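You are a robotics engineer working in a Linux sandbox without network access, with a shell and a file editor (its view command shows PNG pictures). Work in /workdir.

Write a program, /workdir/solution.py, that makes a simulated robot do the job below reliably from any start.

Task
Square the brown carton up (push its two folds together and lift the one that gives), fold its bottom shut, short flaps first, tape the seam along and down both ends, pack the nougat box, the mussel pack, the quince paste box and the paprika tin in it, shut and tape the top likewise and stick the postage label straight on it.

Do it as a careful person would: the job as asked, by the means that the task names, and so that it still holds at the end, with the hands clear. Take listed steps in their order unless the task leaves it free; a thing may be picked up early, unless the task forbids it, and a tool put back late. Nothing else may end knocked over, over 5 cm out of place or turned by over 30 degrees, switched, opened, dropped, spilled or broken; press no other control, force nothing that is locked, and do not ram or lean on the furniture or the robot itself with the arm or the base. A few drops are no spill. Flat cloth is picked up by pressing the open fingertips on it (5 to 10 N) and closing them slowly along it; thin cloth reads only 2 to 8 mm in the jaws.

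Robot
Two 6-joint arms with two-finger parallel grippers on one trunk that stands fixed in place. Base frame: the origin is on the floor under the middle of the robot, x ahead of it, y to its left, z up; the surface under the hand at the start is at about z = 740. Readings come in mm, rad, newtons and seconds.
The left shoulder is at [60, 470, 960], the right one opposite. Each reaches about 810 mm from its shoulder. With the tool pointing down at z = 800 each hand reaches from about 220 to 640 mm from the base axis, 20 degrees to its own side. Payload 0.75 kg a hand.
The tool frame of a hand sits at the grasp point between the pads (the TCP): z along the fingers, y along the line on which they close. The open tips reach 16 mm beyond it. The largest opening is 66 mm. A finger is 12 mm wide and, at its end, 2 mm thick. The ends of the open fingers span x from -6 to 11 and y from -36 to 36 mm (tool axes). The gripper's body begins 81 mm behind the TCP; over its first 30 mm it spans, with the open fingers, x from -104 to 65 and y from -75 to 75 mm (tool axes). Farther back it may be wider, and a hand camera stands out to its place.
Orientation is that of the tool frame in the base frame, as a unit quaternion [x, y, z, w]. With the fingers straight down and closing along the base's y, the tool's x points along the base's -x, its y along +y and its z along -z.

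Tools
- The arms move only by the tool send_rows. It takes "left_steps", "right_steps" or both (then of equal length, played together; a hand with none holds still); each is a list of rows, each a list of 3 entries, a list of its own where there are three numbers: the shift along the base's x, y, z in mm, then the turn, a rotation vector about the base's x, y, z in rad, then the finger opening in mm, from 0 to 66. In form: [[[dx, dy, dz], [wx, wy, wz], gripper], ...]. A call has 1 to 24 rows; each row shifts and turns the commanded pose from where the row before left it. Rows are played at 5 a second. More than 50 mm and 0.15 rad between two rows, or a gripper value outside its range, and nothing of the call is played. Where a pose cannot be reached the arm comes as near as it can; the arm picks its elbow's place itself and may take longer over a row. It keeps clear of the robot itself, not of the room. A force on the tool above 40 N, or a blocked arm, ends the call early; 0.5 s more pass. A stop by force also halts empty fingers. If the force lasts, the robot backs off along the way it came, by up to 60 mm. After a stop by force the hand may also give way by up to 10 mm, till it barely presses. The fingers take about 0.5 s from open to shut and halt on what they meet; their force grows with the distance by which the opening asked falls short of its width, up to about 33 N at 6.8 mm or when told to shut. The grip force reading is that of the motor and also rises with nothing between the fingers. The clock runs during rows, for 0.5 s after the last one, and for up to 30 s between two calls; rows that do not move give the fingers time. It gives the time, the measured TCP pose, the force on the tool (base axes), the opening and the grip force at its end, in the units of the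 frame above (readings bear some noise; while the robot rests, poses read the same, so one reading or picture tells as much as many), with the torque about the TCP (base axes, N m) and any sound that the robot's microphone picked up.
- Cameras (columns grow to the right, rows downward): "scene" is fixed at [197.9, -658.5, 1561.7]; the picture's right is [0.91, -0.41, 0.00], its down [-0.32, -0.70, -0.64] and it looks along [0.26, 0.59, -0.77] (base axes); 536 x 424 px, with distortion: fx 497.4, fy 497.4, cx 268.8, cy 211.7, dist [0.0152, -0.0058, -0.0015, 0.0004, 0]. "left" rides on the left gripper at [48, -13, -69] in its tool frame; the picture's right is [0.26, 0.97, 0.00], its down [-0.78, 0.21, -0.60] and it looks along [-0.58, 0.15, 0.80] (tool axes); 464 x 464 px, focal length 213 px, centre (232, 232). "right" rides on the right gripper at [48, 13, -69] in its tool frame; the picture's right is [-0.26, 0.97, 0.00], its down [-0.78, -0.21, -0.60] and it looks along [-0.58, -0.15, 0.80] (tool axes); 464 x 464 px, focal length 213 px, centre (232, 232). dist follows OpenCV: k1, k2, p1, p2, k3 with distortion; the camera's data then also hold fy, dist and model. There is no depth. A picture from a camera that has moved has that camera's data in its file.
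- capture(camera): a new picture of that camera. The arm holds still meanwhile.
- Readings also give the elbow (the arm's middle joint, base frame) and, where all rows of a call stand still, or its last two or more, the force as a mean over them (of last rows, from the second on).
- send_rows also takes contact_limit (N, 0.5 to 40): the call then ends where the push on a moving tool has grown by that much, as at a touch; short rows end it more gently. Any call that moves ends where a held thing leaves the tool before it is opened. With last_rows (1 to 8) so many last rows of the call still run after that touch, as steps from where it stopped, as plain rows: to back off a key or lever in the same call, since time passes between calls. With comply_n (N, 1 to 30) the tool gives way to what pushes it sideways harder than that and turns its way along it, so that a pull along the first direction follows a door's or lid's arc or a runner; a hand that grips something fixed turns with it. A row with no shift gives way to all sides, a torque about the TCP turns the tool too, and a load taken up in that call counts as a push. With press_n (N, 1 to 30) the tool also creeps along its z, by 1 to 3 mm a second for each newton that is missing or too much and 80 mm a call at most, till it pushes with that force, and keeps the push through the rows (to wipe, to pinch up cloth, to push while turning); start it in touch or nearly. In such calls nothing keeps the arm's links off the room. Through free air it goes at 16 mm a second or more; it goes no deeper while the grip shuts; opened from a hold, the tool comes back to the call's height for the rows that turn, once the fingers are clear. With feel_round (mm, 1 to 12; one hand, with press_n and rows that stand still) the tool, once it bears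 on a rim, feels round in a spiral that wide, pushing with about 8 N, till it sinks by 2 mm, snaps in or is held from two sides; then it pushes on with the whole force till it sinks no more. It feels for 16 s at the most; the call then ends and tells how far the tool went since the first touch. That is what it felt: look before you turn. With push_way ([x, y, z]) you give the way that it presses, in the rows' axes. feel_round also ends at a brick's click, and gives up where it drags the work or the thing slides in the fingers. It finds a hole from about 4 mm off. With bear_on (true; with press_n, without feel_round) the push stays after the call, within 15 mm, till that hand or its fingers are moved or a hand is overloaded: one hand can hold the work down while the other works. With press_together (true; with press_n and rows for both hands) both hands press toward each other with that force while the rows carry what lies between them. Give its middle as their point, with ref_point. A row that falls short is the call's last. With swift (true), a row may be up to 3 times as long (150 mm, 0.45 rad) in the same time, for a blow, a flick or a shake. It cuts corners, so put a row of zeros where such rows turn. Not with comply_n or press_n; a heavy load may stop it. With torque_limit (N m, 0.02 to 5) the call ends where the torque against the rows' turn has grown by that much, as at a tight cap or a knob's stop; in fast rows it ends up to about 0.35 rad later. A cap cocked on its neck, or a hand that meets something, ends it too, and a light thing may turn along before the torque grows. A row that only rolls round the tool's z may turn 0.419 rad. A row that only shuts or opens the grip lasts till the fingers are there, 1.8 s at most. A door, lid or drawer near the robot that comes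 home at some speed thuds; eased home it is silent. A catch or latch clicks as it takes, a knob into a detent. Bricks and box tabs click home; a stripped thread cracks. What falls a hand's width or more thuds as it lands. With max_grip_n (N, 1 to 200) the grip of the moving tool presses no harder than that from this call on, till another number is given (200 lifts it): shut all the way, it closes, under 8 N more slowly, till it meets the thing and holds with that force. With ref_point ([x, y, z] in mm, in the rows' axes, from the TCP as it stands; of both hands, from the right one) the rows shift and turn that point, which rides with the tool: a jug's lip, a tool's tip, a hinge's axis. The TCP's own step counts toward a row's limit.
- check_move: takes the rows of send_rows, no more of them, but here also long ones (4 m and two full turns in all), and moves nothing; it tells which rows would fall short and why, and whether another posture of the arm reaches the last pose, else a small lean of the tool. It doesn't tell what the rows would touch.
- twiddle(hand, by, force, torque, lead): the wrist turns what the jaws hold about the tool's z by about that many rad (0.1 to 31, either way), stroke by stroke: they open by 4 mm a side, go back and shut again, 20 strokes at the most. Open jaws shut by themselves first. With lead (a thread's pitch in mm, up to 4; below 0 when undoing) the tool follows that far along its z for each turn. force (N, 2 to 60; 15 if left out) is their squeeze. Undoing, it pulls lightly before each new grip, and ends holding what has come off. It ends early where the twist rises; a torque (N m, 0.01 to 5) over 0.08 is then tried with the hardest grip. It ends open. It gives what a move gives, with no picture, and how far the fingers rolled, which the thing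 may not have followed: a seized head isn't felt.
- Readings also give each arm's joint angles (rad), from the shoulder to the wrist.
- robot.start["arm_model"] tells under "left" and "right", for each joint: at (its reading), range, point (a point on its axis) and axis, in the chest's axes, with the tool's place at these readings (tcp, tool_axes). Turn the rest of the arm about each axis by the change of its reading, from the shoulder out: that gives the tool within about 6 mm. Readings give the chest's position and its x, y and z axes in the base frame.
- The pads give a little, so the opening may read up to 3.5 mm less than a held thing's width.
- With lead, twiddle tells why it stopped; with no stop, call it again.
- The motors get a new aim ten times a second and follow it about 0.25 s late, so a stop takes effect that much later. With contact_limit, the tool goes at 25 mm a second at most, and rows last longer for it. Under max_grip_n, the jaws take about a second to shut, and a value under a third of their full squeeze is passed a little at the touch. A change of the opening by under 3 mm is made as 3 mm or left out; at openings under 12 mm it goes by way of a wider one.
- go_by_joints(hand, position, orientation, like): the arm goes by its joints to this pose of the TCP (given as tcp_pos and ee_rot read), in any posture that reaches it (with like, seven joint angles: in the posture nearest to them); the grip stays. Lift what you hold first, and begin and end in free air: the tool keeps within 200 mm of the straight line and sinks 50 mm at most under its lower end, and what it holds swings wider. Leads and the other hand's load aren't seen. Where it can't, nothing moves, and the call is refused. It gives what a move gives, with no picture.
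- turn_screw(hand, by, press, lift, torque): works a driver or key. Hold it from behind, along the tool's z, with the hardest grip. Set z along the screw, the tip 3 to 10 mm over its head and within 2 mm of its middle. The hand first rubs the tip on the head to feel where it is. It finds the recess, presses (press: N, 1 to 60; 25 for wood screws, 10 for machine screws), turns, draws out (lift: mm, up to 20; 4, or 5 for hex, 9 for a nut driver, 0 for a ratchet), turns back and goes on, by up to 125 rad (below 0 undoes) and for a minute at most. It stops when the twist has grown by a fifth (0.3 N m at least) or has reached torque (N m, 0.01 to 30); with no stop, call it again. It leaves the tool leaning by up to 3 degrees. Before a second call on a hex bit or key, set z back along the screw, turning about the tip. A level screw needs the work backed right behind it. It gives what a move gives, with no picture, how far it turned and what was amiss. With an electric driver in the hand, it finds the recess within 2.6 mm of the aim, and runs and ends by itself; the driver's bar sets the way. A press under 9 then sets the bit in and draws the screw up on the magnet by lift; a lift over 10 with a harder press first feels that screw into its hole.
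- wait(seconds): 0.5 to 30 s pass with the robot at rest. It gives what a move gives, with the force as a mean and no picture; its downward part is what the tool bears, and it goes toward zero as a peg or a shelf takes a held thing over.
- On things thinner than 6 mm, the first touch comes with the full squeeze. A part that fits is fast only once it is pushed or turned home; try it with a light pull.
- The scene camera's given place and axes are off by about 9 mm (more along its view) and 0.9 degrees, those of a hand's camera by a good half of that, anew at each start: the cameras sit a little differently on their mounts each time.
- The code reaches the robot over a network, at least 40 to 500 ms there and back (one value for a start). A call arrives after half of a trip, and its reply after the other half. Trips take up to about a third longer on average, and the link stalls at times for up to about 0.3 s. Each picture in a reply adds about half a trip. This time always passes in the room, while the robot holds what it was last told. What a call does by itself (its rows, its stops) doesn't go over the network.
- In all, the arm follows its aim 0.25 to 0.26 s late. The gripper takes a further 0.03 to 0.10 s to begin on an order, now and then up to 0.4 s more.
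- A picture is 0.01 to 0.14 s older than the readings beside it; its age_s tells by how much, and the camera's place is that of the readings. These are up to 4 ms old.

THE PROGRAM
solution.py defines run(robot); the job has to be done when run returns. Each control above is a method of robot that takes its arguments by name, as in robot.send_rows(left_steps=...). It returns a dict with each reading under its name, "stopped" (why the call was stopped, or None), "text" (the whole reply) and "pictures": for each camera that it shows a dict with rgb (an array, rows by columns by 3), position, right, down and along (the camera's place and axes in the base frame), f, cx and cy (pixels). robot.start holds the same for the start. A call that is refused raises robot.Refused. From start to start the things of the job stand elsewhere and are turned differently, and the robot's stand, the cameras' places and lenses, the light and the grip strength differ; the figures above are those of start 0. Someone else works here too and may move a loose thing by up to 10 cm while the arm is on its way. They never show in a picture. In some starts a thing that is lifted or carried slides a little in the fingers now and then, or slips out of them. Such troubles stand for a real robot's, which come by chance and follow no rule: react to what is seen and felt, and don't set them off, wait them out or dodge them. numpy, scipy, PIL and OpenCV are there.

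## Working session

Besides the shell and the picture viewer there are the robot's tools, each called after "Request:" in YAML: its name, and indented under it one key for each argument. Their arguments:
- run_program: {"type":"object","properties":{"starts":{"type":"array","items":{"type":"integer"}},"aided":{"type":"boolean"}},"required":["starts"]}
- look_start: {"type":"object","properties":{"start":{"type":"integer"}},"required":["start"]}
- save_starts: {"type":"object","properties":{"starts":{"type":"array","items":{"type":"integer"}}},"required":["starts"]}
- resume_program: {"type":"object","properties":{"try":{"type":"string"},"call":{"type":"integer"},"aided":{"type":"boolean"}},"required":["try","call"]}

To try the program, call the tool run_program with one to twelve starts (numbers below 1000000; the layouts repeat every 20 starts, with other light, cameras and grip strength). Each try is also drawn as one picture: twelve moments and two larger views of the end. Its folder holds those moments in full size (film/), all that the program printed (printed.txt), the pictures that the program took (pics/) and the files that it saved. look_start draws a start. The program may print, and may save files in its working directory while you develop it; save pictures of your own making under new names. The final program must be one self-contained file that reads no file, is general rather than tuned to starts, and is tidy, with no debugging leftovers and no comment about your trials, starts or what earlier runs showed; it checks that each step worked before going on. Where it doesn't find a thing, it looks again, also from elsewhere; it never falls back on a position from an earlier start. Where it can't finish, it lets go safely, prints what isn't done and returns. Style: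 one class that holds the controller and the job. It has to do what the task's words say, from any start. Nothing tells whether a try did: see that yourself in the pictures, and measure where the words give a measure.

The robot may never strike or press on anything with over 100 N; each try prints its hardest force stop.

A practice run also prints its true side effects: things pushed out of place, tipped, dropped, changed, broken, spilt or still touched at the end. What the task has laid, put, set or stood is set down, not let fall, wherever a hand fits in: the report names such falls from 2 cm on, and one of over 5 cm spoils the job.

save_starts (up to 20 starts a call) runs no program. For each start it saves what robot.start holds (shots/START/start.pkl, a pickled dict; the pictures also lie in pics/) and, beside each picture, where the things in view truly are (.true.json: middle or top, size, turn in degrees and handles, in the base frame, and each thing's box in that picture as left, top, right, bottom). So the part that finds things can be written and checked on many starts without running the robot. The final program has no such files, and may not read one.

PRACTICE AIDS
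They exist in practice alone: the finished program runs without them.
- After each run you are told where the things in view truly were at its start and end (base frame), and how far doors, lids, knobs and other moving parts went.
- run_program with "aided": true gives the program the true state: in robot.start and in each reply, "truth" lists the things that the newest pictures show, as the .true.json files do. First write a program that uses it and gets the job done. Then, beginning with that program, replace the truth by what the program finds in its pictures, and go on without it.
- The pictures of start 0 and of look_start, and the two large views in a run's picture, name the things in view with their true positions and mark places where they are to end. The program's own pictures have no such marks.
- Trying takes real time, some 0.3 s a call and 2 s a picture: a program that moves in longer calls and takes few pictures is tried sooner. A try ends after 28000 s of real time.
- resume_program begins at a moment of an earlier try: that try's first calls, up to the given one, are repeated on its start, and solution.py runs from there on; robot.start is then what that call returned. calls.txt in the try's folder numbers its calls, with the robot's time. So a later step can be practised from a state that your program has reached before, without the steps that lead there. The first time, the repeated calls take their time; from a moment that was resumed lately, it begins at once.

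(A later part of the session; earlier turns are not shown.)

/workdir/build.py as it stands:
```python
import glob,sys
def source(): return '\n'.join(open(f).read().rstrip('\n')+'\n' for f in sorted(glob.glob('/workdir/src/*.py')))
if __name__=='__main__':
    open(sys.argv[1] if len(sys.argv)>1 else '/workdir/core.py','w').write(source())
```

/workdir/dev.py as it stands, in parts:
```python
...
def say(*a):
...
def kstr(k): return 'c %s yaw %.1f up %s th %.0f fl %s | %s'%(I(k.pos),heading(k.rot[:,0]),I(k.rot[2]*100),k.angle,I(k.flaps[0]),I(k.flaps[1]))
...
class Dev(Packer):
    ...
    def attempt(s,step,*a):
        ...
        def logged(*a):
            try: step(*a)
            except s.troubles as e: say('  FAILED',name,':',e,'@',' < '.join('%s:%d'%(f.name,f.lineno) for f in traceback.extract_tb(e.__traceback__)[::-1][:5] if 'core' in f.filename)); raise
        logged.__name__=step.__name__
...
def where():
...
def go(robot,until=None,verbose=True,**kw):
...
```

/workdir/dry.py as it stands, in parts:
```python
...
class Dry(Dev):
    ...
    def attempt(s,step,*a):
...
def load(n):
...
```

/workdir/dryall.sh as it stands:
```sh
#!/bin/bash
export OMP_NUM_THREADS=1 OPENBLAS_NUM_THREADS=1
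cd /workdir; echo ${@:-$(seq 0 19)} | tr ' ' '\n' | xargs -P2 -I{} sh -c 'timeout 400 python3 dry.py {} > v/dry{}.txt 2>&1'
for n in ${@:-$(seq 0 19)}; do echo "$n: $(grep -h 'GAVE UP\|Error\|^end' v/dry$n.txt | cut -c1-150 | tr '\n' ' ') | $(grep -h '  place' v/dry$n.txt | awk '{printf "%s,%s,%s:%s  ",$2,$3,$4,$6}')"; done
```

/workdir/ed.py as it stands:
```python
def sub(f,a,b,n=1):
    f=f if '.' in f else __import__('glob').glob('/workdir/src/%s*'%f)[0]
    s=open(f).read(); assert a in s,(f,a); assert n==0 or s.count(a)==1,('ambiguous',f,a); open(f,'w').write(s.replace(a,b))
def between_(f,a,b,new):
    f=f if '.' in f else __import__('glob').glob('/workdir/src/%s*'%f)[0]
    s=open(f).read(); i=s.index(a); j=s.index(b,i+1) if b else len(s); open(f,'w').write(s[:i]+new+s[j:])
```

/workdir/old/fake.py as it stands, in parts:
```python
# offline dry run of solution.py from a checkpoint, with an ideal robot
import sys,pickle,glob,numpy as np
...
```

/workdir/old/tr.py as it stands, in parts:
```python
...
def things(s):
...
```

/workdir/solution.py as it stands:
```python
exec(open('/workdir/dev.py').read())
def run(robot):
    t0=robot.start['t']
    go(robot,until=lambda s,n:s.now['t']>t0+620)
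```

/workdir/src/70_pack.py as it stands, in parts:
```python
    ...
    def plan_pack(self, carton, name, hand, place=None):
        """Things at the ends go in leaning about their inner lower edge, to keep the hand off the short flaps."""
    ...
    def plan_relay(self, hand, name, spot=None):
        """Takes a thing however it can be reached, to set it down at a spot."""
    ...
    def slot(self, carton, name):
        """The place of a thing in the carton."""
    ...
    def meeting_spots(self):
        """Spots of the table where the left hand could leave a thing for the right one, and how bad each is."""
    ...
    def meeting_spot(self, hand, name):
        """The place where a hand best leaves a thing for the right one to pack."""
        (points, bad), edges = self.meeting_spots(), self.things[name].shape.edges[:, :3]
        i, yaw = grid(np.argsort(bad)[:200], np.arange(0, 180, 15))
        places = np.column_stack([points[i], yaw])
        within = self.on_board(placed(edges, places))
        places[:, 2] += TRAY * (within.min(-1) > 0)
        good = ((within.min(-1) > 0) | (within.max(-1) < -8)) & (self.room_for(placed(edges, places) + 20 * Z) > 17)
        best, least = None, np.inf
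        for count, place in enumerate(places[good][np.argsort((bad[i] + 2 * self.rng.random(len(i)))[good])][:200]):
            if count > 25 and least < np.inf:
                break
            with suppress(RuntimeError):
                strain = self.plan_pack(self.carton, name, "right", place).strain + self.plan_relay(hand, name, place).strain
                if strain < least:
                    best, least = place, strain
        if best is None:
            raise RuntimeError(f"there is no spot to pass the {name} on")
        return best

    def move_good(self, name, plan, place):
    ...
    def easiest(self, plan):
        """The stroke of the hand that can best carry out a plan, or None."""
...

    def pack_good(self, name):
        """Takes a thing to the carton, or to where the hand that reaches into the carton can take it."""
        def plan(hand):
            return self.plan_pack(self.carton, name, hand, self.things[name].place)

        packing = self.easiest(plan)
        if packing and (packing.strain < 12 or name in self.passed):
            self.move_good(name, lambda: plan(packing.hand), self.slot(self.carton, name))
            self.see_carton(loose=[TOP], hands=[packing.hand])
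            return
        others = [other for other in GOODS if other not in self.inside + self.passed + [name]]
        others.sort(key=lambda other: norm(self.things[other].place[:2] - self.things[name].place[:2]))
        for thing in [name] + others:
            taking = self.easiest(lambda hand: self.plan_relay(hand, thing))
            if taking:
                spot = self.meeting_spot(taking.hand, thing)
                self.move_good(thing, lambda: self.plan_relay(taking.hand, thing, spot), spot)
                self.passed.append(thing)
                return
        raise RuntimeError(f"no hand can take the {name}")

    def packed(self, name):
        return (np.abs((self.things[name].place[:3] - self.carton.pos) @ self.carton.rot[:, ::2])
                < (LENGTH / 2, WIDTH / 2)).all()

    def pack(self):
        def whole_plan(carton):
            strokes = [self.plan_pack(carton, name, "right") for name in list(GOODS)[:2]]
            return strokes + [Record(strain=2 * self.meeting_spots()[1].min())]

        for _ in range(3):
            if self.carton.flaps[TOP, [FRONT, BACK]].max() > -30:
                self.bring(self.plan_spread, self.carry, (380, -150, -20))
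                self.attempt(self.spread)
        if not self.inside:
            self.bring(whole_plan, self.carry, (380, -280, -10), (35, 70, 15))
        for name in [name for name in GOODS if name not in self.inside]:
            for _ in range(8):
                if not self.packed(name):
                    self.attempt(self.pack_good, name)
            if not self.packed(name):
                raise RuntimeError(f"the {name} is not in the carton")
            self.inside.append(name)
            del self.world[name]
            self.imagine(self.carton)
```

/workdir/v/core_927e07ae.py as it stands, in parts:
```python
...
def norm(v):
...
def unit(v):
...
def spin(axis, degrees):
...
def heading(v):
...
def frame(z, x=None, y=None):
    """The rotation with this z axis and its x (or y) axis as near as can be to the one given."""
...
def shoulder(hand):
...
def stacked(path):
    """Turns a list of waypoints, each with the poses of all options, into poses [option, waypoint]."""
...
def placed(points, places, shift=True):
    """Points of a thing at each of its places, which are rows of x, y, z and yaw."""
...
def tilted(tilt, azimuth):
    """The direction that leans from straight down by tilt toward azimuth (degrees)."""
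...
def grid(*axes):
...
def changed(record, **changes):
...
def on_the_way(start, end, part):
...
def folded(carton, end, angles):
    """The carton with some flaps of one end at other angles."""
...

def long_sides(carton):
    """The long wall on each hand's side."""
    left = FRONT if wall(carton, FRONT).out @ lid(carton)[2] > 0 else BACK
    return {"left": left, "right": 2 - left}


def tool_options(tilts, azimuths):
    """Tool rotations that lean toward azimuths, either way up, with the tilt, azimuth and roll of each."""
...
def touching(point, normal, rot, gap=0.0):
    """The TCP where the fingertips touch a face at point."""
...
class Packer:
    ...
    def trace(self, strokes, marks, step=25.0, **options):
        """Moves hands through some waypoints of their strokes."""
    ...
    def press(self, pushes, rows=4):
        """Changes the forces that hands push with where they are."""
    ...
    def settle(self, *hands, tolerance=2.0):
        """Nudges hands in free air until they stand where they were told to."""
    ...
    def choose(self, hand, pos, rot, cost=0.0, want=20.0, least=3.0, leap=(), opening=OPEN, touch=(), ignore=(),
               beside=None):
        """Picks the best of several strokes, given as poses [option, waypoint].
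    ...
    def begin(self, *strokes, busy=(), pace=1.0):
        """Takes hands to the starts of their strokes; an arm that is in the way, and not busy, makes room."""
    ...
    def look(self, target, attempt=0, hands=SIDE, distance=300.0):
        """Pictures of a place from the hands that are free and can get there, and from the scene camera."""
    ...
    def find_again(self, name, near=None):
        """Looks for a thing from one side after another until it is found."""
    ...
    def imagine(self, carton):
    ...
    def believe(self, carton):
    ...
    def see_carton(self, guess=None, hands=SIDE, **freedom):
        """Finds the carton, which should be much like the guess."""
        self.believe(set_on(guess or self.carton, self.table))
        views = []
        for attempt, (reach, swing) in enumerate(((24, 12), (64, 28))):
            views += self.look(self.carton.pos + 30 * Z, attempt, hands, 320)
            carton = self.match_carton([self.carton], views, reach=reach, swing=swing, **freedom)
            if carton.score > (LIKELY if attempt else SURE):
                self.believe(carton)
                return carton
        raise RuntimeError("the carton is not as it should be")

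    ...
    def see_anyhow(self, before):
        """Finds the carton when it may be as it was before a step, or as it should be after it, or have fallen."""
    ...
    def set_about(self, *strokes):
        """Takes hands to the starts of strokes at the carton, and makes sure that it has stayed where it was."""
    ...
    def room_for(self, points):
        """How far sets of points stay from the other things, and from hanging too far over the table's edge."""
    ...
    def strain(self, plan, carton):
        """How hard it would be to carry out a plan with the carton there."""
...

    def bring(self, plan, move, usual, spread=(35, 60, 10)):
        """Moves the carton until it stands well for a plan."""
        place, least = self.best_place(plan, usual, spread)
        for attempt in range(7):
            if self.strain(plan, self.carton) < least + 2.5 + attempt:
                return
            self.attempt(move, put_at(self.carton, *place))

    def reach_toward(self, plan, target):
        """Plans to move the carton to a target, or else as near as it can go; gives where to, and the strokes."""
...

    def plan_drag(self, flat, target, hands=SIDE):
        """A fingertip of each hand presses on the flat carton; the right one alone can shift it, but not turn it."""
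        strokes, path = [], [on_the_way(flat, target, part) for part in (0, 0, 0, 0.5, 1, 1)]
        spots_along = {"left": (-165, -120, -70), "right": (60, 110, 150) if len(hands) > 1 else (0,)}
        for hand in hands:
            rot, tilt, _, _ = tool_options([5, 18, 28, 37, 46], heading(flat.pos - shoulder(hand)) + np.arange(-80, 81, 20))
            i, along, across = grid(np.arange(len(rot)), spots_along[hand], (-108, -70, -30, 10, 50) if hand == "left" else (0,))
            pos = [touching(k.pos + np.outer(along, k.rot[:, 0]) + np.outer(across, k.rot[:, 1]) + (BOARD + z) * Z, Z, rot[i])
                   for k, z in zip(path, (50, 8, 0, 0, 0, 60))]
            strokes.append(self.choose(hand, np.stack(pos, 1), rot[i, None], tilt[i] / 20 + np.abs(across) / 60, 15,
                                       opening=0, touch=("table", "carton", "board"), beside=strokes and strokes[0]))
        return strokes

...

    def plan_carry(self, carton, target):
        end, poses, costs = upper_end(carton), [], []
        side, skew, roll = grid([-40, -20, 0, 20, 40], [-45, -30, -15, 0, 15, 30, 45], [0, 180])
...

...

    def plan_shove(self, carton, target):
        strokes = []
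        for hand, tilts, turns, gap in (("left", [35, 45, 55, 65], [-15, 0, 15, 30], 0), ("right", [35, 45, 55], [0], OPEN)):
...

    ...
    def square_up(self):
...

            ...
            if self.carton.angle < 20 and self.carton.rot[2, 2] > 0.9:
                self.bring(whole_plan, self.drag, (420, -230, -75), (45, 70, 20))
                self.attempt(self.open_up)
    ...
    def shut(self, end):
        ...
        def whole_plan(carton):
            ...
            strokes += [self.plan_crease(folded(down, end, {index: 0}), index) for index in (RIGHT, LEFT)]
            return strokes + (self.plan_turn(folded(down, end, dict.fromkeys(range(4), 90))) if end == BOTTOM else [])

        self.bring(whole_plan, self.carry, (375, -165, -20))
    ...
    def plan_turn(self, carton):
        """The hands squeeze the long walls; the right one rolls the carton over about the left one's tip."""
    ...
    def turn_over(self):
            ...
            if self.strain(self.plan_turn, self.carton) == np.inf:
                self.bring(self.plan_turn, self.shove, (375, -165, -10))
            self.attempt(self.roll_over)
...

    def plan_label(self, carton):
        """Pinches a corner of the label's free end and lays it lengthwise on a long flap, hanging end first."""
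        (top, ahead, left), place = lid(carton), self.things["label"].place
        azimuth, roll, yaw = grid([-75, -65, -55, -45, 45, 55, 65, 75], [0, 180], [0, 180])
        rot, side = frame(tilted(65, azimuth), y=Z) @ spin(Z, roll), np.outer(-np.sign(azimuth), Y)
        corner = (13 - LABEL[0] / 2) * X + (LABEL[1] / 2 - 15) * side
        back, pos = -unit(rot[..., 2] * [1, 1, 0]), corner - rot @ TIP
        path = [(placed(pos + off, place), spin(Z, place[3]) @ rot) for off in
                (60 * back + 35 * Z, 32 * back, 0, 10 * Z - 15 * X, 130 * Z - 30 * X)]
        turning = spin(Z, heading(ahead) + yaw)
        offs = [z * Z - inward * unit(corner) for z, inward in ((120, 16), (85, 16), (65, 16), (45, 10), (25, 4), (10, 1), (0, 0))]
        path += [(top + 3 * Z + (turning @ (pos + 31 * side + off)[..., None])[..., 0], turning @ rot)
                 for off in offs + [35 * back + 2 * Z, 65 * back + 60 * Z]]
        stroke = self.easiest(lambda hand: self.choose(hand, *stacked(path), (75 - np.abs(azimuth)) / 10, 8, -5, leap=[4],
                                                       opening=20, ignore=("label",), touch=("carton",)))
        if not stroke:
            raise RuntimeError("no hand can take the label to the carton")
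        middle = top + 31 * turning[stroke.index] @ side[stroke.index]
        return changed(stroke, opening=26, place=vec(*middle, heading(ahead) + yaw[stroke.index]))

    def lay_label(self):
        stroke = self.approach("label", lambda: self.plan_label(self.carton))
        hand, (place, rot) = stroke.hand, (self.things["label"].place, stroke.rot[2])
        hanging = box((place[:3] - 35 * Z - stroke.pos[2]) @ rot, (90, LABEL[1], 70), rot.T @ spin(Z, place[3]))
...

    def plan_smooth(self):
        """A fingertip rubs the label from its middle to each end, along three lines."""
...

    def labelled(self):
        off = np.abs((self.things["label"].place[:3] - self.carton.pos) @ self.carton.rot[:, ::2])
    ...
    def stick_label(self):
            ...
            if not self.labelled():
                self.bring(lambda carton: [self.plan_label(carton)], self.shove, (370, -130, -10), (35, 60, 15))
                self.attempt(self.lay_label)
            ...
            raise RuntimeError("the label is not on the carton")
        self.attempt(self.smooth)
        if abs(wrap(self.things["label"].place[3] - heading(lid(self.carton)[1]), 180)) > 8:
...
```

```bash
cd /workdir && export OMP_NUM_THREADS=1 OPENBLAS_NUM_THREADS=1 && python3 - <<'E'
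from ed import *
between_('40','    def plan_drag','    def plan_carry','''    def plan_drag(self, carton, target, hands=SIDE):
        """A fingertip of each hand presses on top of the carton; the right one alone can shift it, but not turn it."""
        strokes, tops = [], [top_spots(on_the_way(carton, target, part)) for part in (0, 0, 0, 0.5, 1, 1)]
        off = tops[0] - tops[0].mean(0)
        cost = (norm(off).max() - norm(off)) / 60 if len(hands) > 1 else norm(off)
        for hand in hands:
            rot, tilt, _, _ = tool_options([5, 18, 28, 37, 46], heading(carton.pos - shoulder(hand)) + np.arange(-80, 81, 20))
            i, k = grid(np.arange(len(rot)), np.arange(len(off)))
            pos = np.stack([touching(top[k] + z * Z, Z, rot[i]) for top, z in zip(tops, (50, 8, 0, 0, 0, 60))], 1)
            strokes.append(self.choose(hand, pos, rot[i, None], tilt[i] / 15 + cost[k], 15, opening=0,
                                       touch=("table", "carton", "board"), beside=strokes and strokes[0]))
            taken = off[k[strokes[-1].index]]
            cost = np.where(norm(off - taken) > 100, norm(off + taken) / 50, np.inf)
        return strokes

    def drag(self, target):
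        """Slides the flat or the shut carton over the table under the fingertips."""
        try:
            there, strokes = self.reach_toward(self.plan_drag, target)
        except RuntimeError:
            there, strokes = self.reach_toward(lambda *ends: self.plan_drag(*ends, ["right"]),
                                               changed(target, rot=self.carton.rot))
        hands = [stroke.hand for stroke in strokes]
        self.set_about(*strokes)
        self.trace(strokes, [1])
        self.settle(*hands)
        self.trace(strokes, [2], 3, pushes=dict.fromkeys(hands, -(11 if self.inside else 5) * Z))
        self.trace(strokes, [3, 4], 8)
        self.believe(there)
        self.press(dict.fromkeys(hands, np.zeros(3)), 2)
        self.trace(strokes, [5])
        if there.angle < 20:
            self.see_anyhow(there)
        else:
            self.see_carton()

''')
between_('40','\n    def plan_shove',None,'')
sub('15','def long_sides(','''def top_spots(carton):
    """Places on the upper face of a flat or a shut carton that bear a fingertip."""
    up = np.argmax(np.abs(carton.rot[2]))
    half = vec(165, 108, BOARD) if carton.angle < 20 else vec(HALF_LONG, HINGE[FRONT] + BOARD / 2, HALF_WIDE)
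    half[np.arange(3) != up] -= 20 * (carton.angle >= 20)
    parts = np.insert(np.column_stack(grid(*[np.linspace(-1, 1, 5)] * 2)), up, np.sign(carton.rot[2, up]), axis=1)
    return carton.pos + parts * half @ carton.rot.T


def long_sides(''')
sub('60','self.shove','self.drag'); sub('80','self.shove','self.drag')
between_('80','    def plan_label','    def lay_label','''    def plan_label(self, carton):
        """Pinches a corner of the label's free end and lays it lengthwise on a long flap, hanging end first."""
        (top, ahead, left), place = lid(carton), self.things["label"].place
        azimuth, roll, yaw, along, steeper = grid([-75, -65, -55, -45, 45, 55, 65, 75], [0, 180], [0, 180],
                                                  [-32, -16, 0, 16, 32], [0, 7, 14])
        taking, laying = (frame(tilted(65 - part * steeper, azimuth), y=Z) @ spin(Z, roll) for part in (0, 1))
        side, back = np.outer(-np.sign(azimuth), Y), -unit(taking[..., 2] * [1, 1, 0])
        corner = (13 - LABEL[0] / 2) * X + (LABEL[1] / 2 - 15) * side
        path = [(placed(corner - taking @ TIP + off, place), spin(Z, place[3]) @ taking) for off in
                (60 * back + 35 * Z, 32 * back, 0, 10 * Z - 15 * X, 130 * Z - 30 * X)]
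        turning = spin(Z, heading(ahead) + yaw)
        middle = top + (turning @ (31 * side + np.outer(along, X))[..., None])[..., 0]
        offs = [z * Z - inward * unit(corner) for z, inward in ((120, 16), (85, 16), (65, 16), (45, 10), (25, 4), (10, 1), (0, 0))]
        path += [(middle + 3 * Z + (turning @ (corner - laying @ TIP + off)[..., None])[..., 0], turning @ laying)
                 for off in offs + [35 * back + 2 * Z, 65 * back + 60 * Z]]
        cost = (75 - np.abs(azimuth)) / 10 + np.abs(along) / 12 + steeper / 4
        stroke = self.easiest(lambda hand: self.choose(hand, *stacked(path), cost, 8, -5, leap=[4], opening=20,
                                                       ignore=("label",), touch=("carton",)))
        if not stroke:
            raise RuntimeError("no hand can take the label to the carton")
        return changed(stroke, opening=26, place=vec(*middle[stroke.index], heading(ahead) + yaw[stroke.index]))

''')
between_('80','    def plan_smooth','    def labelled','''    def plan_dab(self):
        """A fingertip presses the label down spot by spot, from its middle outward."""
        place = self.things["label"].place
        marks = [(x, y, z) for x in (0, 24, 48, -24, -48) for y in (0, -28, 28) for z in (12, 0)]
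        points = placed(np.array([(0, 0, 70)] + marks + [(0, 0, 70)], float), place)
        rot, tilt, _, _ = tool_options([10, 25, 40], place[3] + vec(-90, 90))
        pos = np.stack([touching(point, Z, rot) for point in points], 1)
        return self.choose("right", pos, rot[:, None], tilt / 20, opening=0, touch=("carton", "label"))

    def dab(self):
        stroke = self.plan_dab()
        self.begin(stroke)
        for j in range(1, len(stroke.pos) - 1, 2):
            self.trace([stroke], [j])
            self.trace([stroke], [j + 1], 6, pushes={"right": -4 * Z})
            self.trace([stroke], [j], pushes={"right": np.zeros(3)})
        self.trace([stroke], [-1])
        self.see_carton()
        self.find_again("label")

''')
sub('80','self.attempt(self.smooth)','self.attempt(self.dab)')
sub('60','''            return strokes + (self.plan_turn(folded(down, end, dict.fromkeys(range(4), 90))) if end == BOTTOM else [])
''','''            shut = folded(down, end, dict.fromkeys(range(4), 90))
            if end == BOTTOM:
                return strokes + self.plan_turn(shut)
            return strokes + [Record(strain=min(self.strain(lambda k: [self.plan_label(k)], shut), 12) / 2)]
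''')
sub('40','''    def bring(self, plan, move, usual, spread=(35, 60, 10)):''','''    def bring(self, plan, move, usual, spread=(35, 60, 10), slack=2.5):''')
sub('40','least + 2.5 + attempt','least + slack + attempt')
sub('80','(370, -130, -10), (35, 60, 15))','(370, -130, -10), (35, 60, 15), 5)')
E
timeout 580 ./dryall.sh 5 16 19 10 ; cat > q.py <<'E'
import sys; sys.argv=sys.argv[:1]
exec(open('/workdir/dry.py').read())
d=load(11); d.talk=2; name='nougat box'; print(d.things[name].place,kstr(d.carton))
t=d.plan_relay('left',name); print(t.strain,t.grip)
pts,bad=d.meeting_spots(); i=np.argsort(bad)[[0,5,30,100]]; print(pts[i],bad[i])
for k in i[:2]:
    for yaw in (0,45,90,135):
        pl=vec(*pts[k],yaw); print(pl,d.room_for(placed(d.things[name].shape.edges[:,:3],pl)+20*Z))
        for f in (lambda:d.plan_relay('left',name,pl),lambda:d.plan_pack(d.carton,name,'right',pl)):
            try: print(' ok %.1f'%f().strain)
            except RuntimeError: pass
E
python3 q.py
```

```text
5: end t 1156 calls 585 cpu 73  | 433,-292,-37:6.5  396,-252,-80:0.2  339,-244,-16:8.4  331,-184,-16:4.5  423,-322,-14:9.8  394,-203,-21:11.6  337,-181,-3:6.9  
16: end t 1165 calls 608 cpu 86  | 419,-304,-68:4.6  422,-234,-71:0.7  386,-203,-18:14.6  382,-176,-6:4.9  396,-378,-8:19.9  393,-206,-23:9.7  390,-271,-31:2.1  
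19: end t 1140 calls 584 cpu 62  | 420,-316,-82:5.6  402,-253,-82:0.2  337,-191,-11:5.0  320,-191,-6:4.6  356,-341,-5:8.6  395,-220,-21:11.0  329,-200,7:3.7  
10: end t 1102 calls 557 cpu 85  | 337,-345,-88:11.7  321,-281,90:0.2  333,-213,-8:4.6  313,-225,-4:6.3  431,-349,-22:18.9  360,-245,-26:15.7  358,-256,2:7.2  
[654.    75.4  747.    92.18] c 412 -297 789 yaw 176.2 up -0 100 0 th 90 fl 90 90 90 90 | -52 0 -52 0
11.752651236628319 namespace(pos=array([35.42,  4.75, 21.75]), rot=array([[ 0.81,  0.27, -0.53],
       [ 0.12, -0.95, -0.3 ],
       [-0.58,  0.17, -0.8 ]]), held_pos=array([36.25,  1.95, 21.92]), held_rot=array([[ 0.81,  0.11, -0.58],
       [ 0.05, -0.99, -0.12],
       [-0.59,  0.07, -0.81]]), cost=np.float64(9.316666666666666))
[[352.4 -65.  739. ]
 [367.4 -50.  739. ]
 [427.4 -65.  739. ]
 [502.4 -35.  739. ]] [11.92 13.7  18.22 22.73]
[352.4 -65.  739.    0. ] -8.0
 ok 15.1
   no option right plan_move mussel pack -6 @2 (-6 -34 6); carton flap 12 0 @8 (51 13 -84)
[352.4 -65.  739.   45. ] -8.0
   no option left plan_move feeder -43 @8 (51 -13 -84); label -14 @7 (34 -13 -84)
   no option right plan_move mussel pack -12 @2 (-6 -34 6); carton flap 11 -8 @8 (-24 64 -91)
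[352.4 -65.  739.   90. ] -8.0
   no option left plan_move feeder -29 @8 (9 43 -64); mussel pack -8 @8 (-4 32 15)
   no option right plan_move mussel pack -12 @2 (-6 -34 6); carton flap 11 -8 @8 (-24 64 -91)
[352.4 -65.  739.  135. ] -8.0
 ok 15.5
   no option right plan_move carton flap 11 -8 @8 (14 64 -91); mussel pack -7 @2 (6 -34 6)
[367.4 -50.  739.    0. ] -8.0
   no option left plan_move mussel pack -8 @8 (-4 -32 15); basin 13 @2 (-16 43 -40)
   no option right plan_move mussel pack -12 @2 (-6 -34 6); carton flap 11 -8 @8 (-24 -64 -91)
[367.4 -50.  739.   45. ] -16.11448404094218
   no option left plan_move feeder -38 @8 (-78 -0 -120); label -23 @7 (-78 -0 -120)
   tight right plan_move mussel pack -4 @2 (8 -36 -4); carton flap 11 1 @8 (14 64 -91)
 ok 11.2
[367.4 -50.  739.   90. ] -17.499999999999993
   no option left plan_move feeder -39 @8 (16 43 -40); label -14 @7 (9 43 -64)
   tight right plan_move mussel pack 3 @2 (-4 -32 15); carton flap 12 4 @8 (-95 -15 -107)
 ok 6.9
[367.4 -50.  739.  135. ] -8.0
   tight left plan_move feeder 1 @8 (6 -34 6); table 7 @8 (-95 15 -107)
 ok 18.4
   no option right plan_move mussel pack -7 @2 (6 34 6); feeder -4 @2 (-16 -43 -40)
```

```bash
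cd /workdir && export OMP_NUM_THREADS=1 OPENBLAS_NUM_THREADS=1 && python3 - <<'E'
from ed import *
sub('70','''for the right one to pack."""''','''for the right one to pack, or None."""''')
sub('70','''        if best is None:
            raise RuntimeError(f"there is no spot to pass the {name} on")
''','')
between_('70','    def pack_good','    def packed','''    def pack_next(self):
        """Takes a thing to the carton, or to where the hand that reaches into the carton can take it.

        The things for the carton's ends go in first; one that is not yet due is moved only to make way.
        """
        waiting = [name for name in GOODS if name not in self.inside]
        due = [name for name in waiting if SLOTS[name][0]] or waiting[:1]
        for name in due + [name for name in waiting if name not in due + self.passed]:
            def plan(hand):
                return self.plan_pack(self.carton, name, hand, self.things[name].place)

            packing = name in due and self.easiest(plan)
            if not packing or (packing.strain > 12 and name not in self.passed):
                taking = self.easiest(lambda hand: self.plan_relay(hand, name))
                spot = self.meeting_spot(taking.hand, name) if taking else None
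                if spot is not None:
                    self.move_good(name, lambda: self.plan_relay(taking.hand, name, spot), spot)
                    self.passed.append(name)
                    return
            if packing:
                self.move_good(name, lambda: plan(packing.hand), self.slot(self.carton, name))
                self.see_carton(loose=[TOP], hands=[packing.hand])
                return
        raise RuntimeError(f"no hand can take the {due[0]}")

''')
between_('70','''        for name in [name for name in GOODS if name not in self.inside]:''',None,'''        for _ in range(24):
            self.attempt(self.pack_next)
            for name in GOODS:
                if name not in self.inside and self.packed(name):
                    self.inside.append(name)
                    del self.world[name]
            self.imagine(self.carton)
            if len(self.inside) == len(GOODS):
                return
        raise RuntimeError("not all things are in the carton")
''')
sub('30','''        for attempt, (reach, swing) in enumerate(((24, 12), (64, 28))):
            views += self.look(self.carton.pos + 30 * Z, attempt, hands, 320)''','''        for attempt, (reach, swing) in enumerate(((64 if len(self.sealed) > 1 else 24, 12), (72, 28))):
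            views += self.look(self.carton.pos + 30 * Z, attempt, hands, 320)''')
E
timeout 580 ./dryall.sh 11 12 16 6 7 8 9 13
```

```text
11: GAVE UP no hand can take the nougat box @ pack_next:2231 < pack:2249 end t 637 calls 320 cpu 61  | 407,-206,-85:13.9  429,-205,-89:0.2  411,-165,-23:22.1  410,-130,-7:3.9  412,-297,-4:16.8  
12: end t 1137 calls 591 cpu 60  | 495,-213,-68:1.0  422,-190,-70:0.8  410,-187,-24:11.0  413,-119,-25:4.3  407,-283,-2:7.8  413,-152,-24:9.3  398,-116,4:2.8  
16: end t 1165 calls 608 cpu 83  | 419,-304,-68:4.6  422,-234,-71:0.7  386,-203,-18:14.6  382,-176,-6:4.9  396,-378,-8:19.9  393,-206,-23:9.7  390,-271,-31:2.1  
6: end t 1156 calls 593 cpu 64  | 496,-159,-82:1.2  416,-123,89:0.7  383,-176,-22:5.4  367,-109,-19:3.2  375,-278,-3:7.8  385,-181,-27:7.3  357,-106,5:1.6  
7: end t 1097 calls 566 cpu 64  | 424,-250,-69:2.0  421,-241,-77:0.2  366,-170,-14:5.7  364,-165,-12:4.2  366,-322,-32:8.0  395,-190,-23:9.4  357,-145,10:4.4  
8: end t 1124 calls 580 cpu 65  | 472,-223,-72:1.3  414,-179,-74:0.8  375,-178,-16:4.9  379,-107,-20:3.2  384,-267,0:7.8  395,-167,-25:2.2  362,-51,-15:1.5  
9: end t 1153 calls 584 cpu 66  | 470,-201,-73:1.2  419,-182,-77:0.8  380,-172,-20:5.4  367,-85,-12:2.9  382,-280,-5:7.8  401,-166,-26:2.5  394,-108,-16:2.4  
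13: end t 1087 calls 550 cpu 74  | 429,-239,-57:3.4  397,-177,-64:0.8  377,-156,-24:5.5  366,-153,-18:4.6  390,-338,-22:8.8  392,-159,-26:3.1  361,-146,-19:1.9  
```

```bash
cd /workdir && python3 - <<'E'
from ed import *
sub('dev.py',"except s.troubles as e: say('  FAILED',name","except s.troubles as e: s.fails=getattr(s,'fails',0)+1; say('  FAILED',name")
open('solution.py','w').write('''exec(open('/workdir/dev.py').read())
def run(robot):
    go(robot,until=lambda s,n:getattr(s,'fails',0)>=4 or s.now['t']>1900)
''')
E
```

```text
(no output)
```

Request:
run_program:
  starts: [0,4,9,14]
  aided: true

```text
start 0: the program ran to its end; ended at 824 s after 406 calls; force stops 0; side effects: none; picture: runs/091_start0/film.png
truly, at the start (base frame, mm): brown carton middle [498.0, -206.0, 742.0], turned -124.0 degrees; nougat box middle [327.0, 102.0, 759.0], turned -87.0 degrees; brown carton inside top [463.0, -182.0, 816.0], turned -124.0 degrees; mussel pack middle [412.0, 118.0, 762.0], turned -92.0 degrees; quince paste box middle [514.0, -6.0, 766.0], turned -93.0 degrees; paprika tin middle [394.0, -7.0, 781.0], turned -83.0 degrees; postage label middle [527.0, 120.0, 823.0], turned -89.0 degrees; parcel board middle [453.0, 69.0, 744.0], turned -89.0 degrees; label feeder middle [553.0, 120.0, 785.0], turned -89.0 degrees; brown carton back bottom flap middle [346.0, -278.0, 751.0], turned to 0.0 degrees (shut 90.0, open 0.0); brown carton right bottom flap middle [331.0, -307.0, 744.0], turned to -0.0 degrees (shut 90.0, open 0.0); brown carton back wall middle [416.0, -326.0, 751.0], turned to 178.0 degrees (shut 90.0, open 0.0); brown carton left bottom flap middle [450.0, -133.0, 748.0], turned to 0.0 degrees (shut 90.0,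 open 0.0); brown carton front bottom flap middle [428.0, -158.0, 742.0], turned to 0.0 degrees (shut 90.0, open 0.0); brown carton right wall middle [398.0, -353.0, 744.0], turned to 2.0 degrees (shut 90.0, open 0.0); brown carton left wall middle [517.0, -179.0, 748.0], turned to 2.0 degrees (shut 90.0, open 0.0)
truly, at the end (base frame, mm): brown carton middle [312.0, -315.0, 861.0], turned -6.0 degrees; nougat box middle [327.0, 102.0, 759.0], turned -87.0 degrees; brown carton inside top [320.0, -241.0, 904.0], turned -6.0 degrees; mussel pack middle [412.0, 118.0, 762.0], turned -92.0 degrees; quince paste box middle [514.0, -6.0, 766.0], turned -93.0 degrees; paprika tin middle [394.0, -7.0, 781.0], turned -83.0 degrees; postage label middle [527.0, 120.0, 823.0], turned -89.0 degrees; brown carton front bottom flap middle [315.0, -287.0, 933.0], turned to 50.5 degrees (shut 90.0, open 0.0); brown carton back bottom flap middle [320.0, -196.0, 932.0], turned to 52.4 degrees (shut 90.0, open 0.0); brown carton left bottom flap middle [248.0, -233.0, 905.0], turned to 91.7 degrees (shut 90.0, open 0.0); brown carton right bottom flap middle [387.0, -249.0, 906.0], turned to 89.5 degrees (shut 90.0, open 0.0); brown carton back wall middle [323.0, -167.0, 861.0], turned to 88.6 degrees (shut 90.0, open 0.0); brown carton left wall middle [211.0, -230.0, 861.0], turned to 91.4 degrees (shut 90.0, open 0.0); brown carton front top flap middle [312.0, -314.0, 776.0], turned to 1.1 degrees (shut 90.0, open 0.0); brown carton back top flap middle [323.0, -166.0, 776.0], turned to -0.9 degrees (shut 90.0, open 0.0); brown carton left top flap middle [212.0, -230.0, 780.0], turned to 1.3 degrees (shut 90.0, open 0.0)
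truly, parts that move: brown carton back bottom flap turns from 90 (shut) to 0 (open) degrees: 0 at the start, -1.5 to 90.4 on the way, 52.4 at the end; brown carton right bottom flap turns from 90 (shut) to 0 (open) degrees: -0 at the start, -0 to 150.4 on the way, 89.5 at the end; brown carton back wall turns from 90 (shut) to 0 (open) degrees: 178 at the start, 45 to 178 on the way, 88.6 at the end; brown carton left bottom flap turns from 90 (shut) to 0 (open) degrees: 0 at the start, 0 to 154 on the way, 91.7 at the end; brown carton front bottom flap turns from 90 (shut) to 0 (open) degrees: 0 at the start, -2.9 to 90.4 on the way, 50.5 at the end; brown carton right wall turns from 90 (shut) to 0 (open) degrees: 2 at the start, 2 to 135 on the way, 92.4 at the end; brown carton left wall turns from 90 (shut) to 0 (open) degrees: 2 at the start, 2 to 135 on the way, 91.4 at the end; brown carton right top flap turns from 90 (shut) to 0 (open) degrees: -0 at the start, -0.1 to -0 on the way, -0.1 at the end
open_up: the carton is not as it should be
crease: stopped in row 1 (right hand): the held thing left the tool; the commanded pose is now the measured one
crease: stopped in row 1 (right hand): the held thing left the tool; the commanded pose is now the measured one
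seal: the long flaps did not shut

start 4: the program ran to its end; ended at 662 s after 339 calls; force stops 0; side effects: none; picture: runs/091_start4/film.png
truly, at the start (base frame, mm): brown carton middle [343.0, -103.0, 742.0], turned -78.0 degrees; nougat box middle [286.0, 214.0, 759.0], turned -87.0 degrees; brown carton inside top [302.0, -112.0, 816.0], turned -78.0 degrees; mussel pack middle [370.0, 230.0, 762.0], turned -92.0 degrees; quince paste box middle [472.0, 106.0, 766.0], turned -93.0 degrees; paprika tin middle [352.0, 105.0, 781.0], turned -83.0 degrees; postage label middle [485.0, 231.0, 823.0], turned -89.0 degrees; parcel board middle [411.0, 180.0, 744.0], turned -89.0 degrees; label feeder middle [511.0, 232.0, 785.0], turned -89.0 degrees; brown carton left bottom flap middle [257.0, -89.0, 748.0], turned to 0.0 degrees (shut 90.0, open 0.0); brown carton front bottom flap middle [260.0, -121.0, 742.0], turned to 0.0 degrees (shut 90.0, open 0.0); brown carton left top flap middle [416.0, -54.0, 748.0], turned to 0.0 degrees (shut 90.0, open 0.0); brown carton left wall middle [336.0, -71.0, 748.0], turned to 2.0 degrees (shut 90.0, open 0.0); brown carton back bottom flap middle [291.0, -263.0, 751.0], turned to 0.0 degrees (shut 90.0, open 0.0); brown carton front top flap middle [426.0, -85.0, 742.0], turned to 0.0 degrees (shut 90.0, open 0.0); brown carton back wall middle [374.0, -245.0, 751.0], turned to 178.0 degrees (shut 90.0, open 0.0)
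truly, at the end (base frame, mm): brown carton middle [328.0, -213.0, 861.0], turned -24.0 degrees; nougat box middle [286.0, 214.0, 759.0], turned -87.0 degrees; brown carton inside top [358.0, -145.0, 904.0], turned -24.0 degrees; mussel pack middle [370.0, 230.0, 762.0], turned -92.0 degrees; quince paste box middle [472.0, 106.0, 766.0], turned -93.0 degrees; paprika tin middle [352.0, 105.0, 781.0], turned -83.0 degrees; postage label middle [485.0, 231.0, 823.0], turned -89.0 degrees; brown carton front bottom flap middle [340.0, -186.0, 932.0], turned to 53.3 degrees (shut 90.0, open 0.0); brown carton back bottom flap middle [371.0, -101.0, 933.0], turned to 51.6 degrees (shut 90.0, open 0.0); brown carton left bottom flap middle [292.0, -115.0, 906.0], turned to 90.3 degrees (shut 90.0, open 0.0); brown carton left wall middle [257.0, -101.0, 861.0], turned to 92.4 degrees (shut 90.0, open 0.0); brown carton back wall middle [382.0, -75.0, 861.0], turned to 87.6 degrees (shut 90.0, open 0.0); brown carton right bottom flap middle [419.0, -173.0, 907.0], turned to 88.7 degrees (shut 90.0, open 0.0); brown carton front top flap middle [329.0, -213.0, 776.0], turned to 1.3 degrees (shut 90.0, open 0.0); brown carton right wall middle [453.0, -187.0, 861.0], turned to 92.4 degrees (shut 90.0, open 0.0); brown carton left top flap middle [257.0, -101.0, 780.0], turned to -0.1 degrees (shut 90.0, open 0.0)
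truly, parts that move: brown carton left bottom flap turns from 90 (shut) to 0 (open) degrees: 0 at the start, 0 to 153.6 on the way, 90.3 at the end; brown carton front bottom flap turns from 90 (shut) to 0 (open) degrees: 0 at the start, 0 to 90.4 on the way, 53.3 at the end; brown carton left top flap turns from 90 (shut) to 0 (open) degrees: 0 at the start, -0.1 to 0.1 on the way, -0.1 at the end; brown carton left wall turns from 90 (shut) to 0 (open) degrees: 2 at the start, 2 to 135 on the way, 92.4 at the end; brown carton back bottom flap turns from 90 (shut) to 0 (open) degrees: 0 at the start, -1.5 to 89 on the way, 51.6 at the end; brown carton front top flap turns from 90 (shut) to 0 (open) degrees: 0 at the start, 0 to 2.6 on the way, 1.3 at the end; brown carton back wall turns from 90 (shut) to 0 (open) degrees: 178 at the start, 45 to 178 on the way, 87.6 at the end; brown carton back top flap turns from 90 (shut) to 0 (open) degrees: 0 at the start, 0 to 1.4 on the way, 1.3 at the end
seal: stopped in row 5 (right hand): the held thing left the tool; the commanded pose is now the measured one
seal: the right hand fell short
seal: the right hand fell short
seal: the right hand fell short

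start 9: the program ran to its end; ended at 654 s after 349 calls; force stops 0; side effects: none; picture: runs/091_start9/film.png
truly, at the start (base frame, mm): brown carton middle [369.0, -137.0, 742.0], turned -67.0 degrees; nougat box middle [425.0, 99.0, 759.0], turned -11.0 degrees; brown carton inside top [331.0, -154.0, 816.0], turned -67.0 degrees; mussel pack middle [430.0, 186.0, 762.0], turned -16.0 degrees; quince paste box middle [575.0, 254.0, 766.0], turned -17.0 degrees; paprika tin middle [547.0, 137.0, 781.0], turned -7.0 degrees; postage label middle [457.0, 297.0, 823.0], turned -13.0 degrees; label feeder middle [463.0, 323.0, 785.0], turned -13.0 degrees; parcel board middle [488.0, 213.0, 744.0], turned -13.0 degrees; brown carton left bottom flap middle [282.0, -139.0, 748.0], turned to 0.0 degrees (shut 90.0, open 0.0); brown carton front bottom flap middle [291.0, -171.0, 742.0], turned to 0.0 degrees (shut 90.0, open 0.0); brown carton left wall middle [357.0, -107.0, 748.0], turned to 2.0 degrees (shut 90.0, open 0.0); brown carton left top flap middle [431.0, -75.0, 748.0], turned to 0.0 degrees (shut 90.0, open 0.0); brown carton front top flap middle [448.0, -104.0, 742.0], turned to 0.0 degrees (shut 90.0, open 0.0); brown carton back bottom flap middle [348.0, -304.0, 751.0], turned to 0.0 degrees (shut 90.0, open 0.0); brown carton back wall middle [426.0, -271.0, 751.0], turned to 178.0 degrees (shut 90.0, open 0.0)
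truly, at the end (base frame, mm): brown carton middle [337.0, -261.0, 861.0], turned -2.0 degrees; nougat box middle [425.0, 99.0, 759.0], turned -11.0 degrees; brown carton inside top [339.0, -187.0, 904.0], turned -2.0 degrees; mussel pack middle [430.0, 186.0, 762.0], turned -16.0 degrees; quince paste box middle [575.0, 254.0, 766.0], turned -17.0 degrees; paprika tin middle [547.0, 137.0, 781.0], turned -7.0 degrees; postage label middle [457.0, 297.0, 823.0], turned -13.0 degrees; brown carton back bottom flap middle [334.0, -149.0, 910.0], turned to 90.2 degrees (shut 90.0, open 0.0); brown carton front bottom flap middle [338.0, -224.0, 909.0], turned to 90.3 degrees (shut 90.0, open 0.0); brown carton left bottom flap middle [266.0, -183.0, 906.0], turned to 90.1 degrees (shut 90.0, open 0.0); brown carton back wall middle [335.0, -113.0, 861.0], turned to 87.5 degrees (shut 90.0, open 0.0); brown carton left wall middle [229.0, -184.0, 861.0], turned to 92.5 degrees (shut 90.0, open 0.0); brown carton right bottom flap middle [406.0, -190.0, 906.0], turned to 90.0 degrees (shut 90.0, open 0.0); brown carton front top flap middle [337.0, -261.0, 776.0], turned to 0.4 degrees (shut 90.0, open 0.0); brown carton back top flap middle [335.0, -114.0, 776.0], turned to 1.9 degrees (shut 90.0, open 0.0); brown carton right wall middle [443.0, -190.0, 861.0], turned to 92.5 degrees (shut 90.0, open 0.0)
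truly, parts that move: brown carton left bottom flap turns from 90 (shut) to 0 (open) degrees: 0 at the start, 0 to 152.1 on the way, 90.1 at the end; brown carton front bottom flap turns from 90 (shut) to 0 (open) degrees: 0 at the start, -0.2 to 90.4 on the way, 90.3 at the end; brown carton left wall turns from 90 (shut) to 0 (open) degrees: 2 at the start, 2 to 135 on the way, 92.5 at the end; brown carton left top flap turns from 90 (shut) to 0 (open) degrees: 0 at the start, -1 to 0 on the way, -0.9 at the end; brown carton front top flap turns from 90 (shut) to 0 (open) degrees: 0 at the start, -1 to 6.4 on the way, 0.4 at the end; brown carton back bottom flap turns from 90 (shut) to 0 (open) degrees: 0 at the start, -1.5 to 90.4 on the way, 90.2 at the end; brown carton back wall turns from 90 (shut) to 0 (open) degrees: 178 at the start, 45 to 178 on the way, 87.5 at the end; brown carton back top flap turns from 90 (shut) to 0 (open) degrees: 0 at the start, 0 to 4.2 on the way, 1.9 at the end
crease: stopped in row 2 (right hand): the held thing left the tool; the commanded pose is now the measured one
seal: the long flaps did not shut
seal: the tape does not reach down both ends
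seal: the long flaps did not shut

start 14: the program ran to its end; ended at 645 s after 244 calls; force stops 0; side effects: none; picture: runs/091_start14/film.png
truly, at the start (base frame, mm): nougat box middle [501.0, 395.0, 759.0], turned 174.0 degrees; brown carton inside top [349.0, -56.0, 816.0], turned -104.0 degrees; mussel pack middle [504.0, 309.0, 762.0], turned 169.0 degrees; quince paste box middle [366.0, 227.0, 766.0], turned 168.0 degrees; paprika tin middle [383.0, 346.0, 781.0], turned 178.0 degrees; postage label middle [488.0, 195.0, 823.0], turned 172.0 degrees; parcel board middle [449.0, 276.0, 744.0], turned 172.0 degrees; brown carton left bottom flap middle [320.0, -14.0, 748.0], turned to 0.0 degrees (shut 90.0, open 0.0); brown carton front bottom flap middle [308.0, -45.0, 742.0], turned to 0.0 degrees (shut 90.0, open 0.0); label feeder middle [484.0, 169.0, 785.0], turned 172.0 degrees; brown carton left wall middle [398.0, -34.0, 748.0], turned to 2.0 degrees (shut 90.0, open 0.0); brown carton back bottom flap middle [272.0, -186.0, 751.0], turned to 0.0 degrees (shut 90.0, open 0.0); brown carton back wall middle [355.0, -206.0, 751.0], turned to 178.0 degrees (shut 90.0, open 0.0); brown carton left top flap middle [477.0, -54.0, 748.0], turned to 0.0 degrees (shut 90.0, open 0.0); brown carton front top flap middle [473.0, -87.0, 742.0], turned to 0.0 degrees (shut 90.0, open 0.0); yellow t-shirt middle [723.0, 285.0, 776.0], its own corners (two of the hem, then the upper outer ends) [[644.0, 280.0, 745.0], [716.0, 289.0, 745.0], [772.0, 186.0, 745.0], [668.0, 361.0, 745.0]], the middle of its top edge [806.0, 263.0, 749.0], 20% lying open
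truly, at the end (base frame, mm): brown carton middle [340.0, -234.0, 861.0], turned -16.0 degrees; nougat box middle [501.0, 395.0, 759.0], turned 174.0 degrees; brown carton inside top [361.0, -162.0, 904.0], turned -16.0 degrees; mussel pack middle [504.0, 309.0, 762.0], turned 169.0 degrees; quince paste box middle [366.0, 227.0, 766.0], turned 168.0 degrees; paprika tin middle [383.0, 346.0, 781.0], turned 178.0 degrees; postage label middle [488.0, 195.0, 823.0], turned 172.0 degrees; brown carton front bottom flap middle [340.0, -233.0, 947.0], turned to 0.3 degrees (shut 90.0, open 0.0); red tape gun middle [429.0, -472.0, 777.0], turned 13.0 degrees; tape gun board middle [433.0, -484.0, 744.0], turned -77.0 degrees; brown carton right bottom flap middle [434.0, -182.0, 918.0], turned to 70.5 degrees (shut 90.0, open 0.0); brown carton front top flap middle [340.0, -234.0, 776.0], turned to -0.1 degrees (shut 90.0, open 0.0); brown carton left bottom flap middle [262.0, -133.0, 943.0], turned to 1.3 degrees (shut 90.0, open 0.0); brown carton right wall middle [467.0, -193.0, 861.0], turned to 87.3 degrees (shut 90.0, open 0.0); parcel board middle [449.0, 276.0, 744.0], turned 172.0 degrees; brown carton left wall middle [261.0, -133.0, 861.0], turned to 87.3 degrees (shut 90.0, open 0.0)
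truly, parts that move: brown carton left bottom flap turns from 90 (shut) to 0 (open) degrees: 0 at the start, 0 to 3.1 on the way, 1.3 at the end; brown carton front bottom flap turns from 90 (shut) to 0 (open) degrees: 0 at the start, -0.1 to 0.4 on the way, 0.3 at the end; brown carton left wall turns from 90 (shut) to 0 (open) degrees: 2 at the start, 2 to 135 on the way, 87.3 at the end; brown carton back bottom flap turns from 90 (shut) to 0 (open) degrees: 0 at the start, -6.6 to 0.4 on the way, -1.5 at the end; brown carton back wall turns from 90 (shut) to 0 (open) degrees: 178 at the start, 45 to 178 on the way, 92.7 at the end; brown carton left top flap turns from 90 (shut) to 0 (open) degrees: 0 at the start, -1.5 to 0 on the way, -1.3 at the end; brown carton front top flap turns from 90 (shut) to 0 (open) degrees: 0 at the start, -0.2 to 0.5 on the way, -0.1 at the end; brown carton back top flap turns from 90 (shut) to 0 (open) degrees: 0 at the start, 0 to 1.6 on the way, 1.4 at the end
crease: stopped in row 2 (right hand): the held thing left the tool; the commanded pose is now the measured one
Stopped, as there is no room to work on the carton. Not done: shutting and taping its bottom, turning it over, packing it, shutting and taping its top, sticking the label on.
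```

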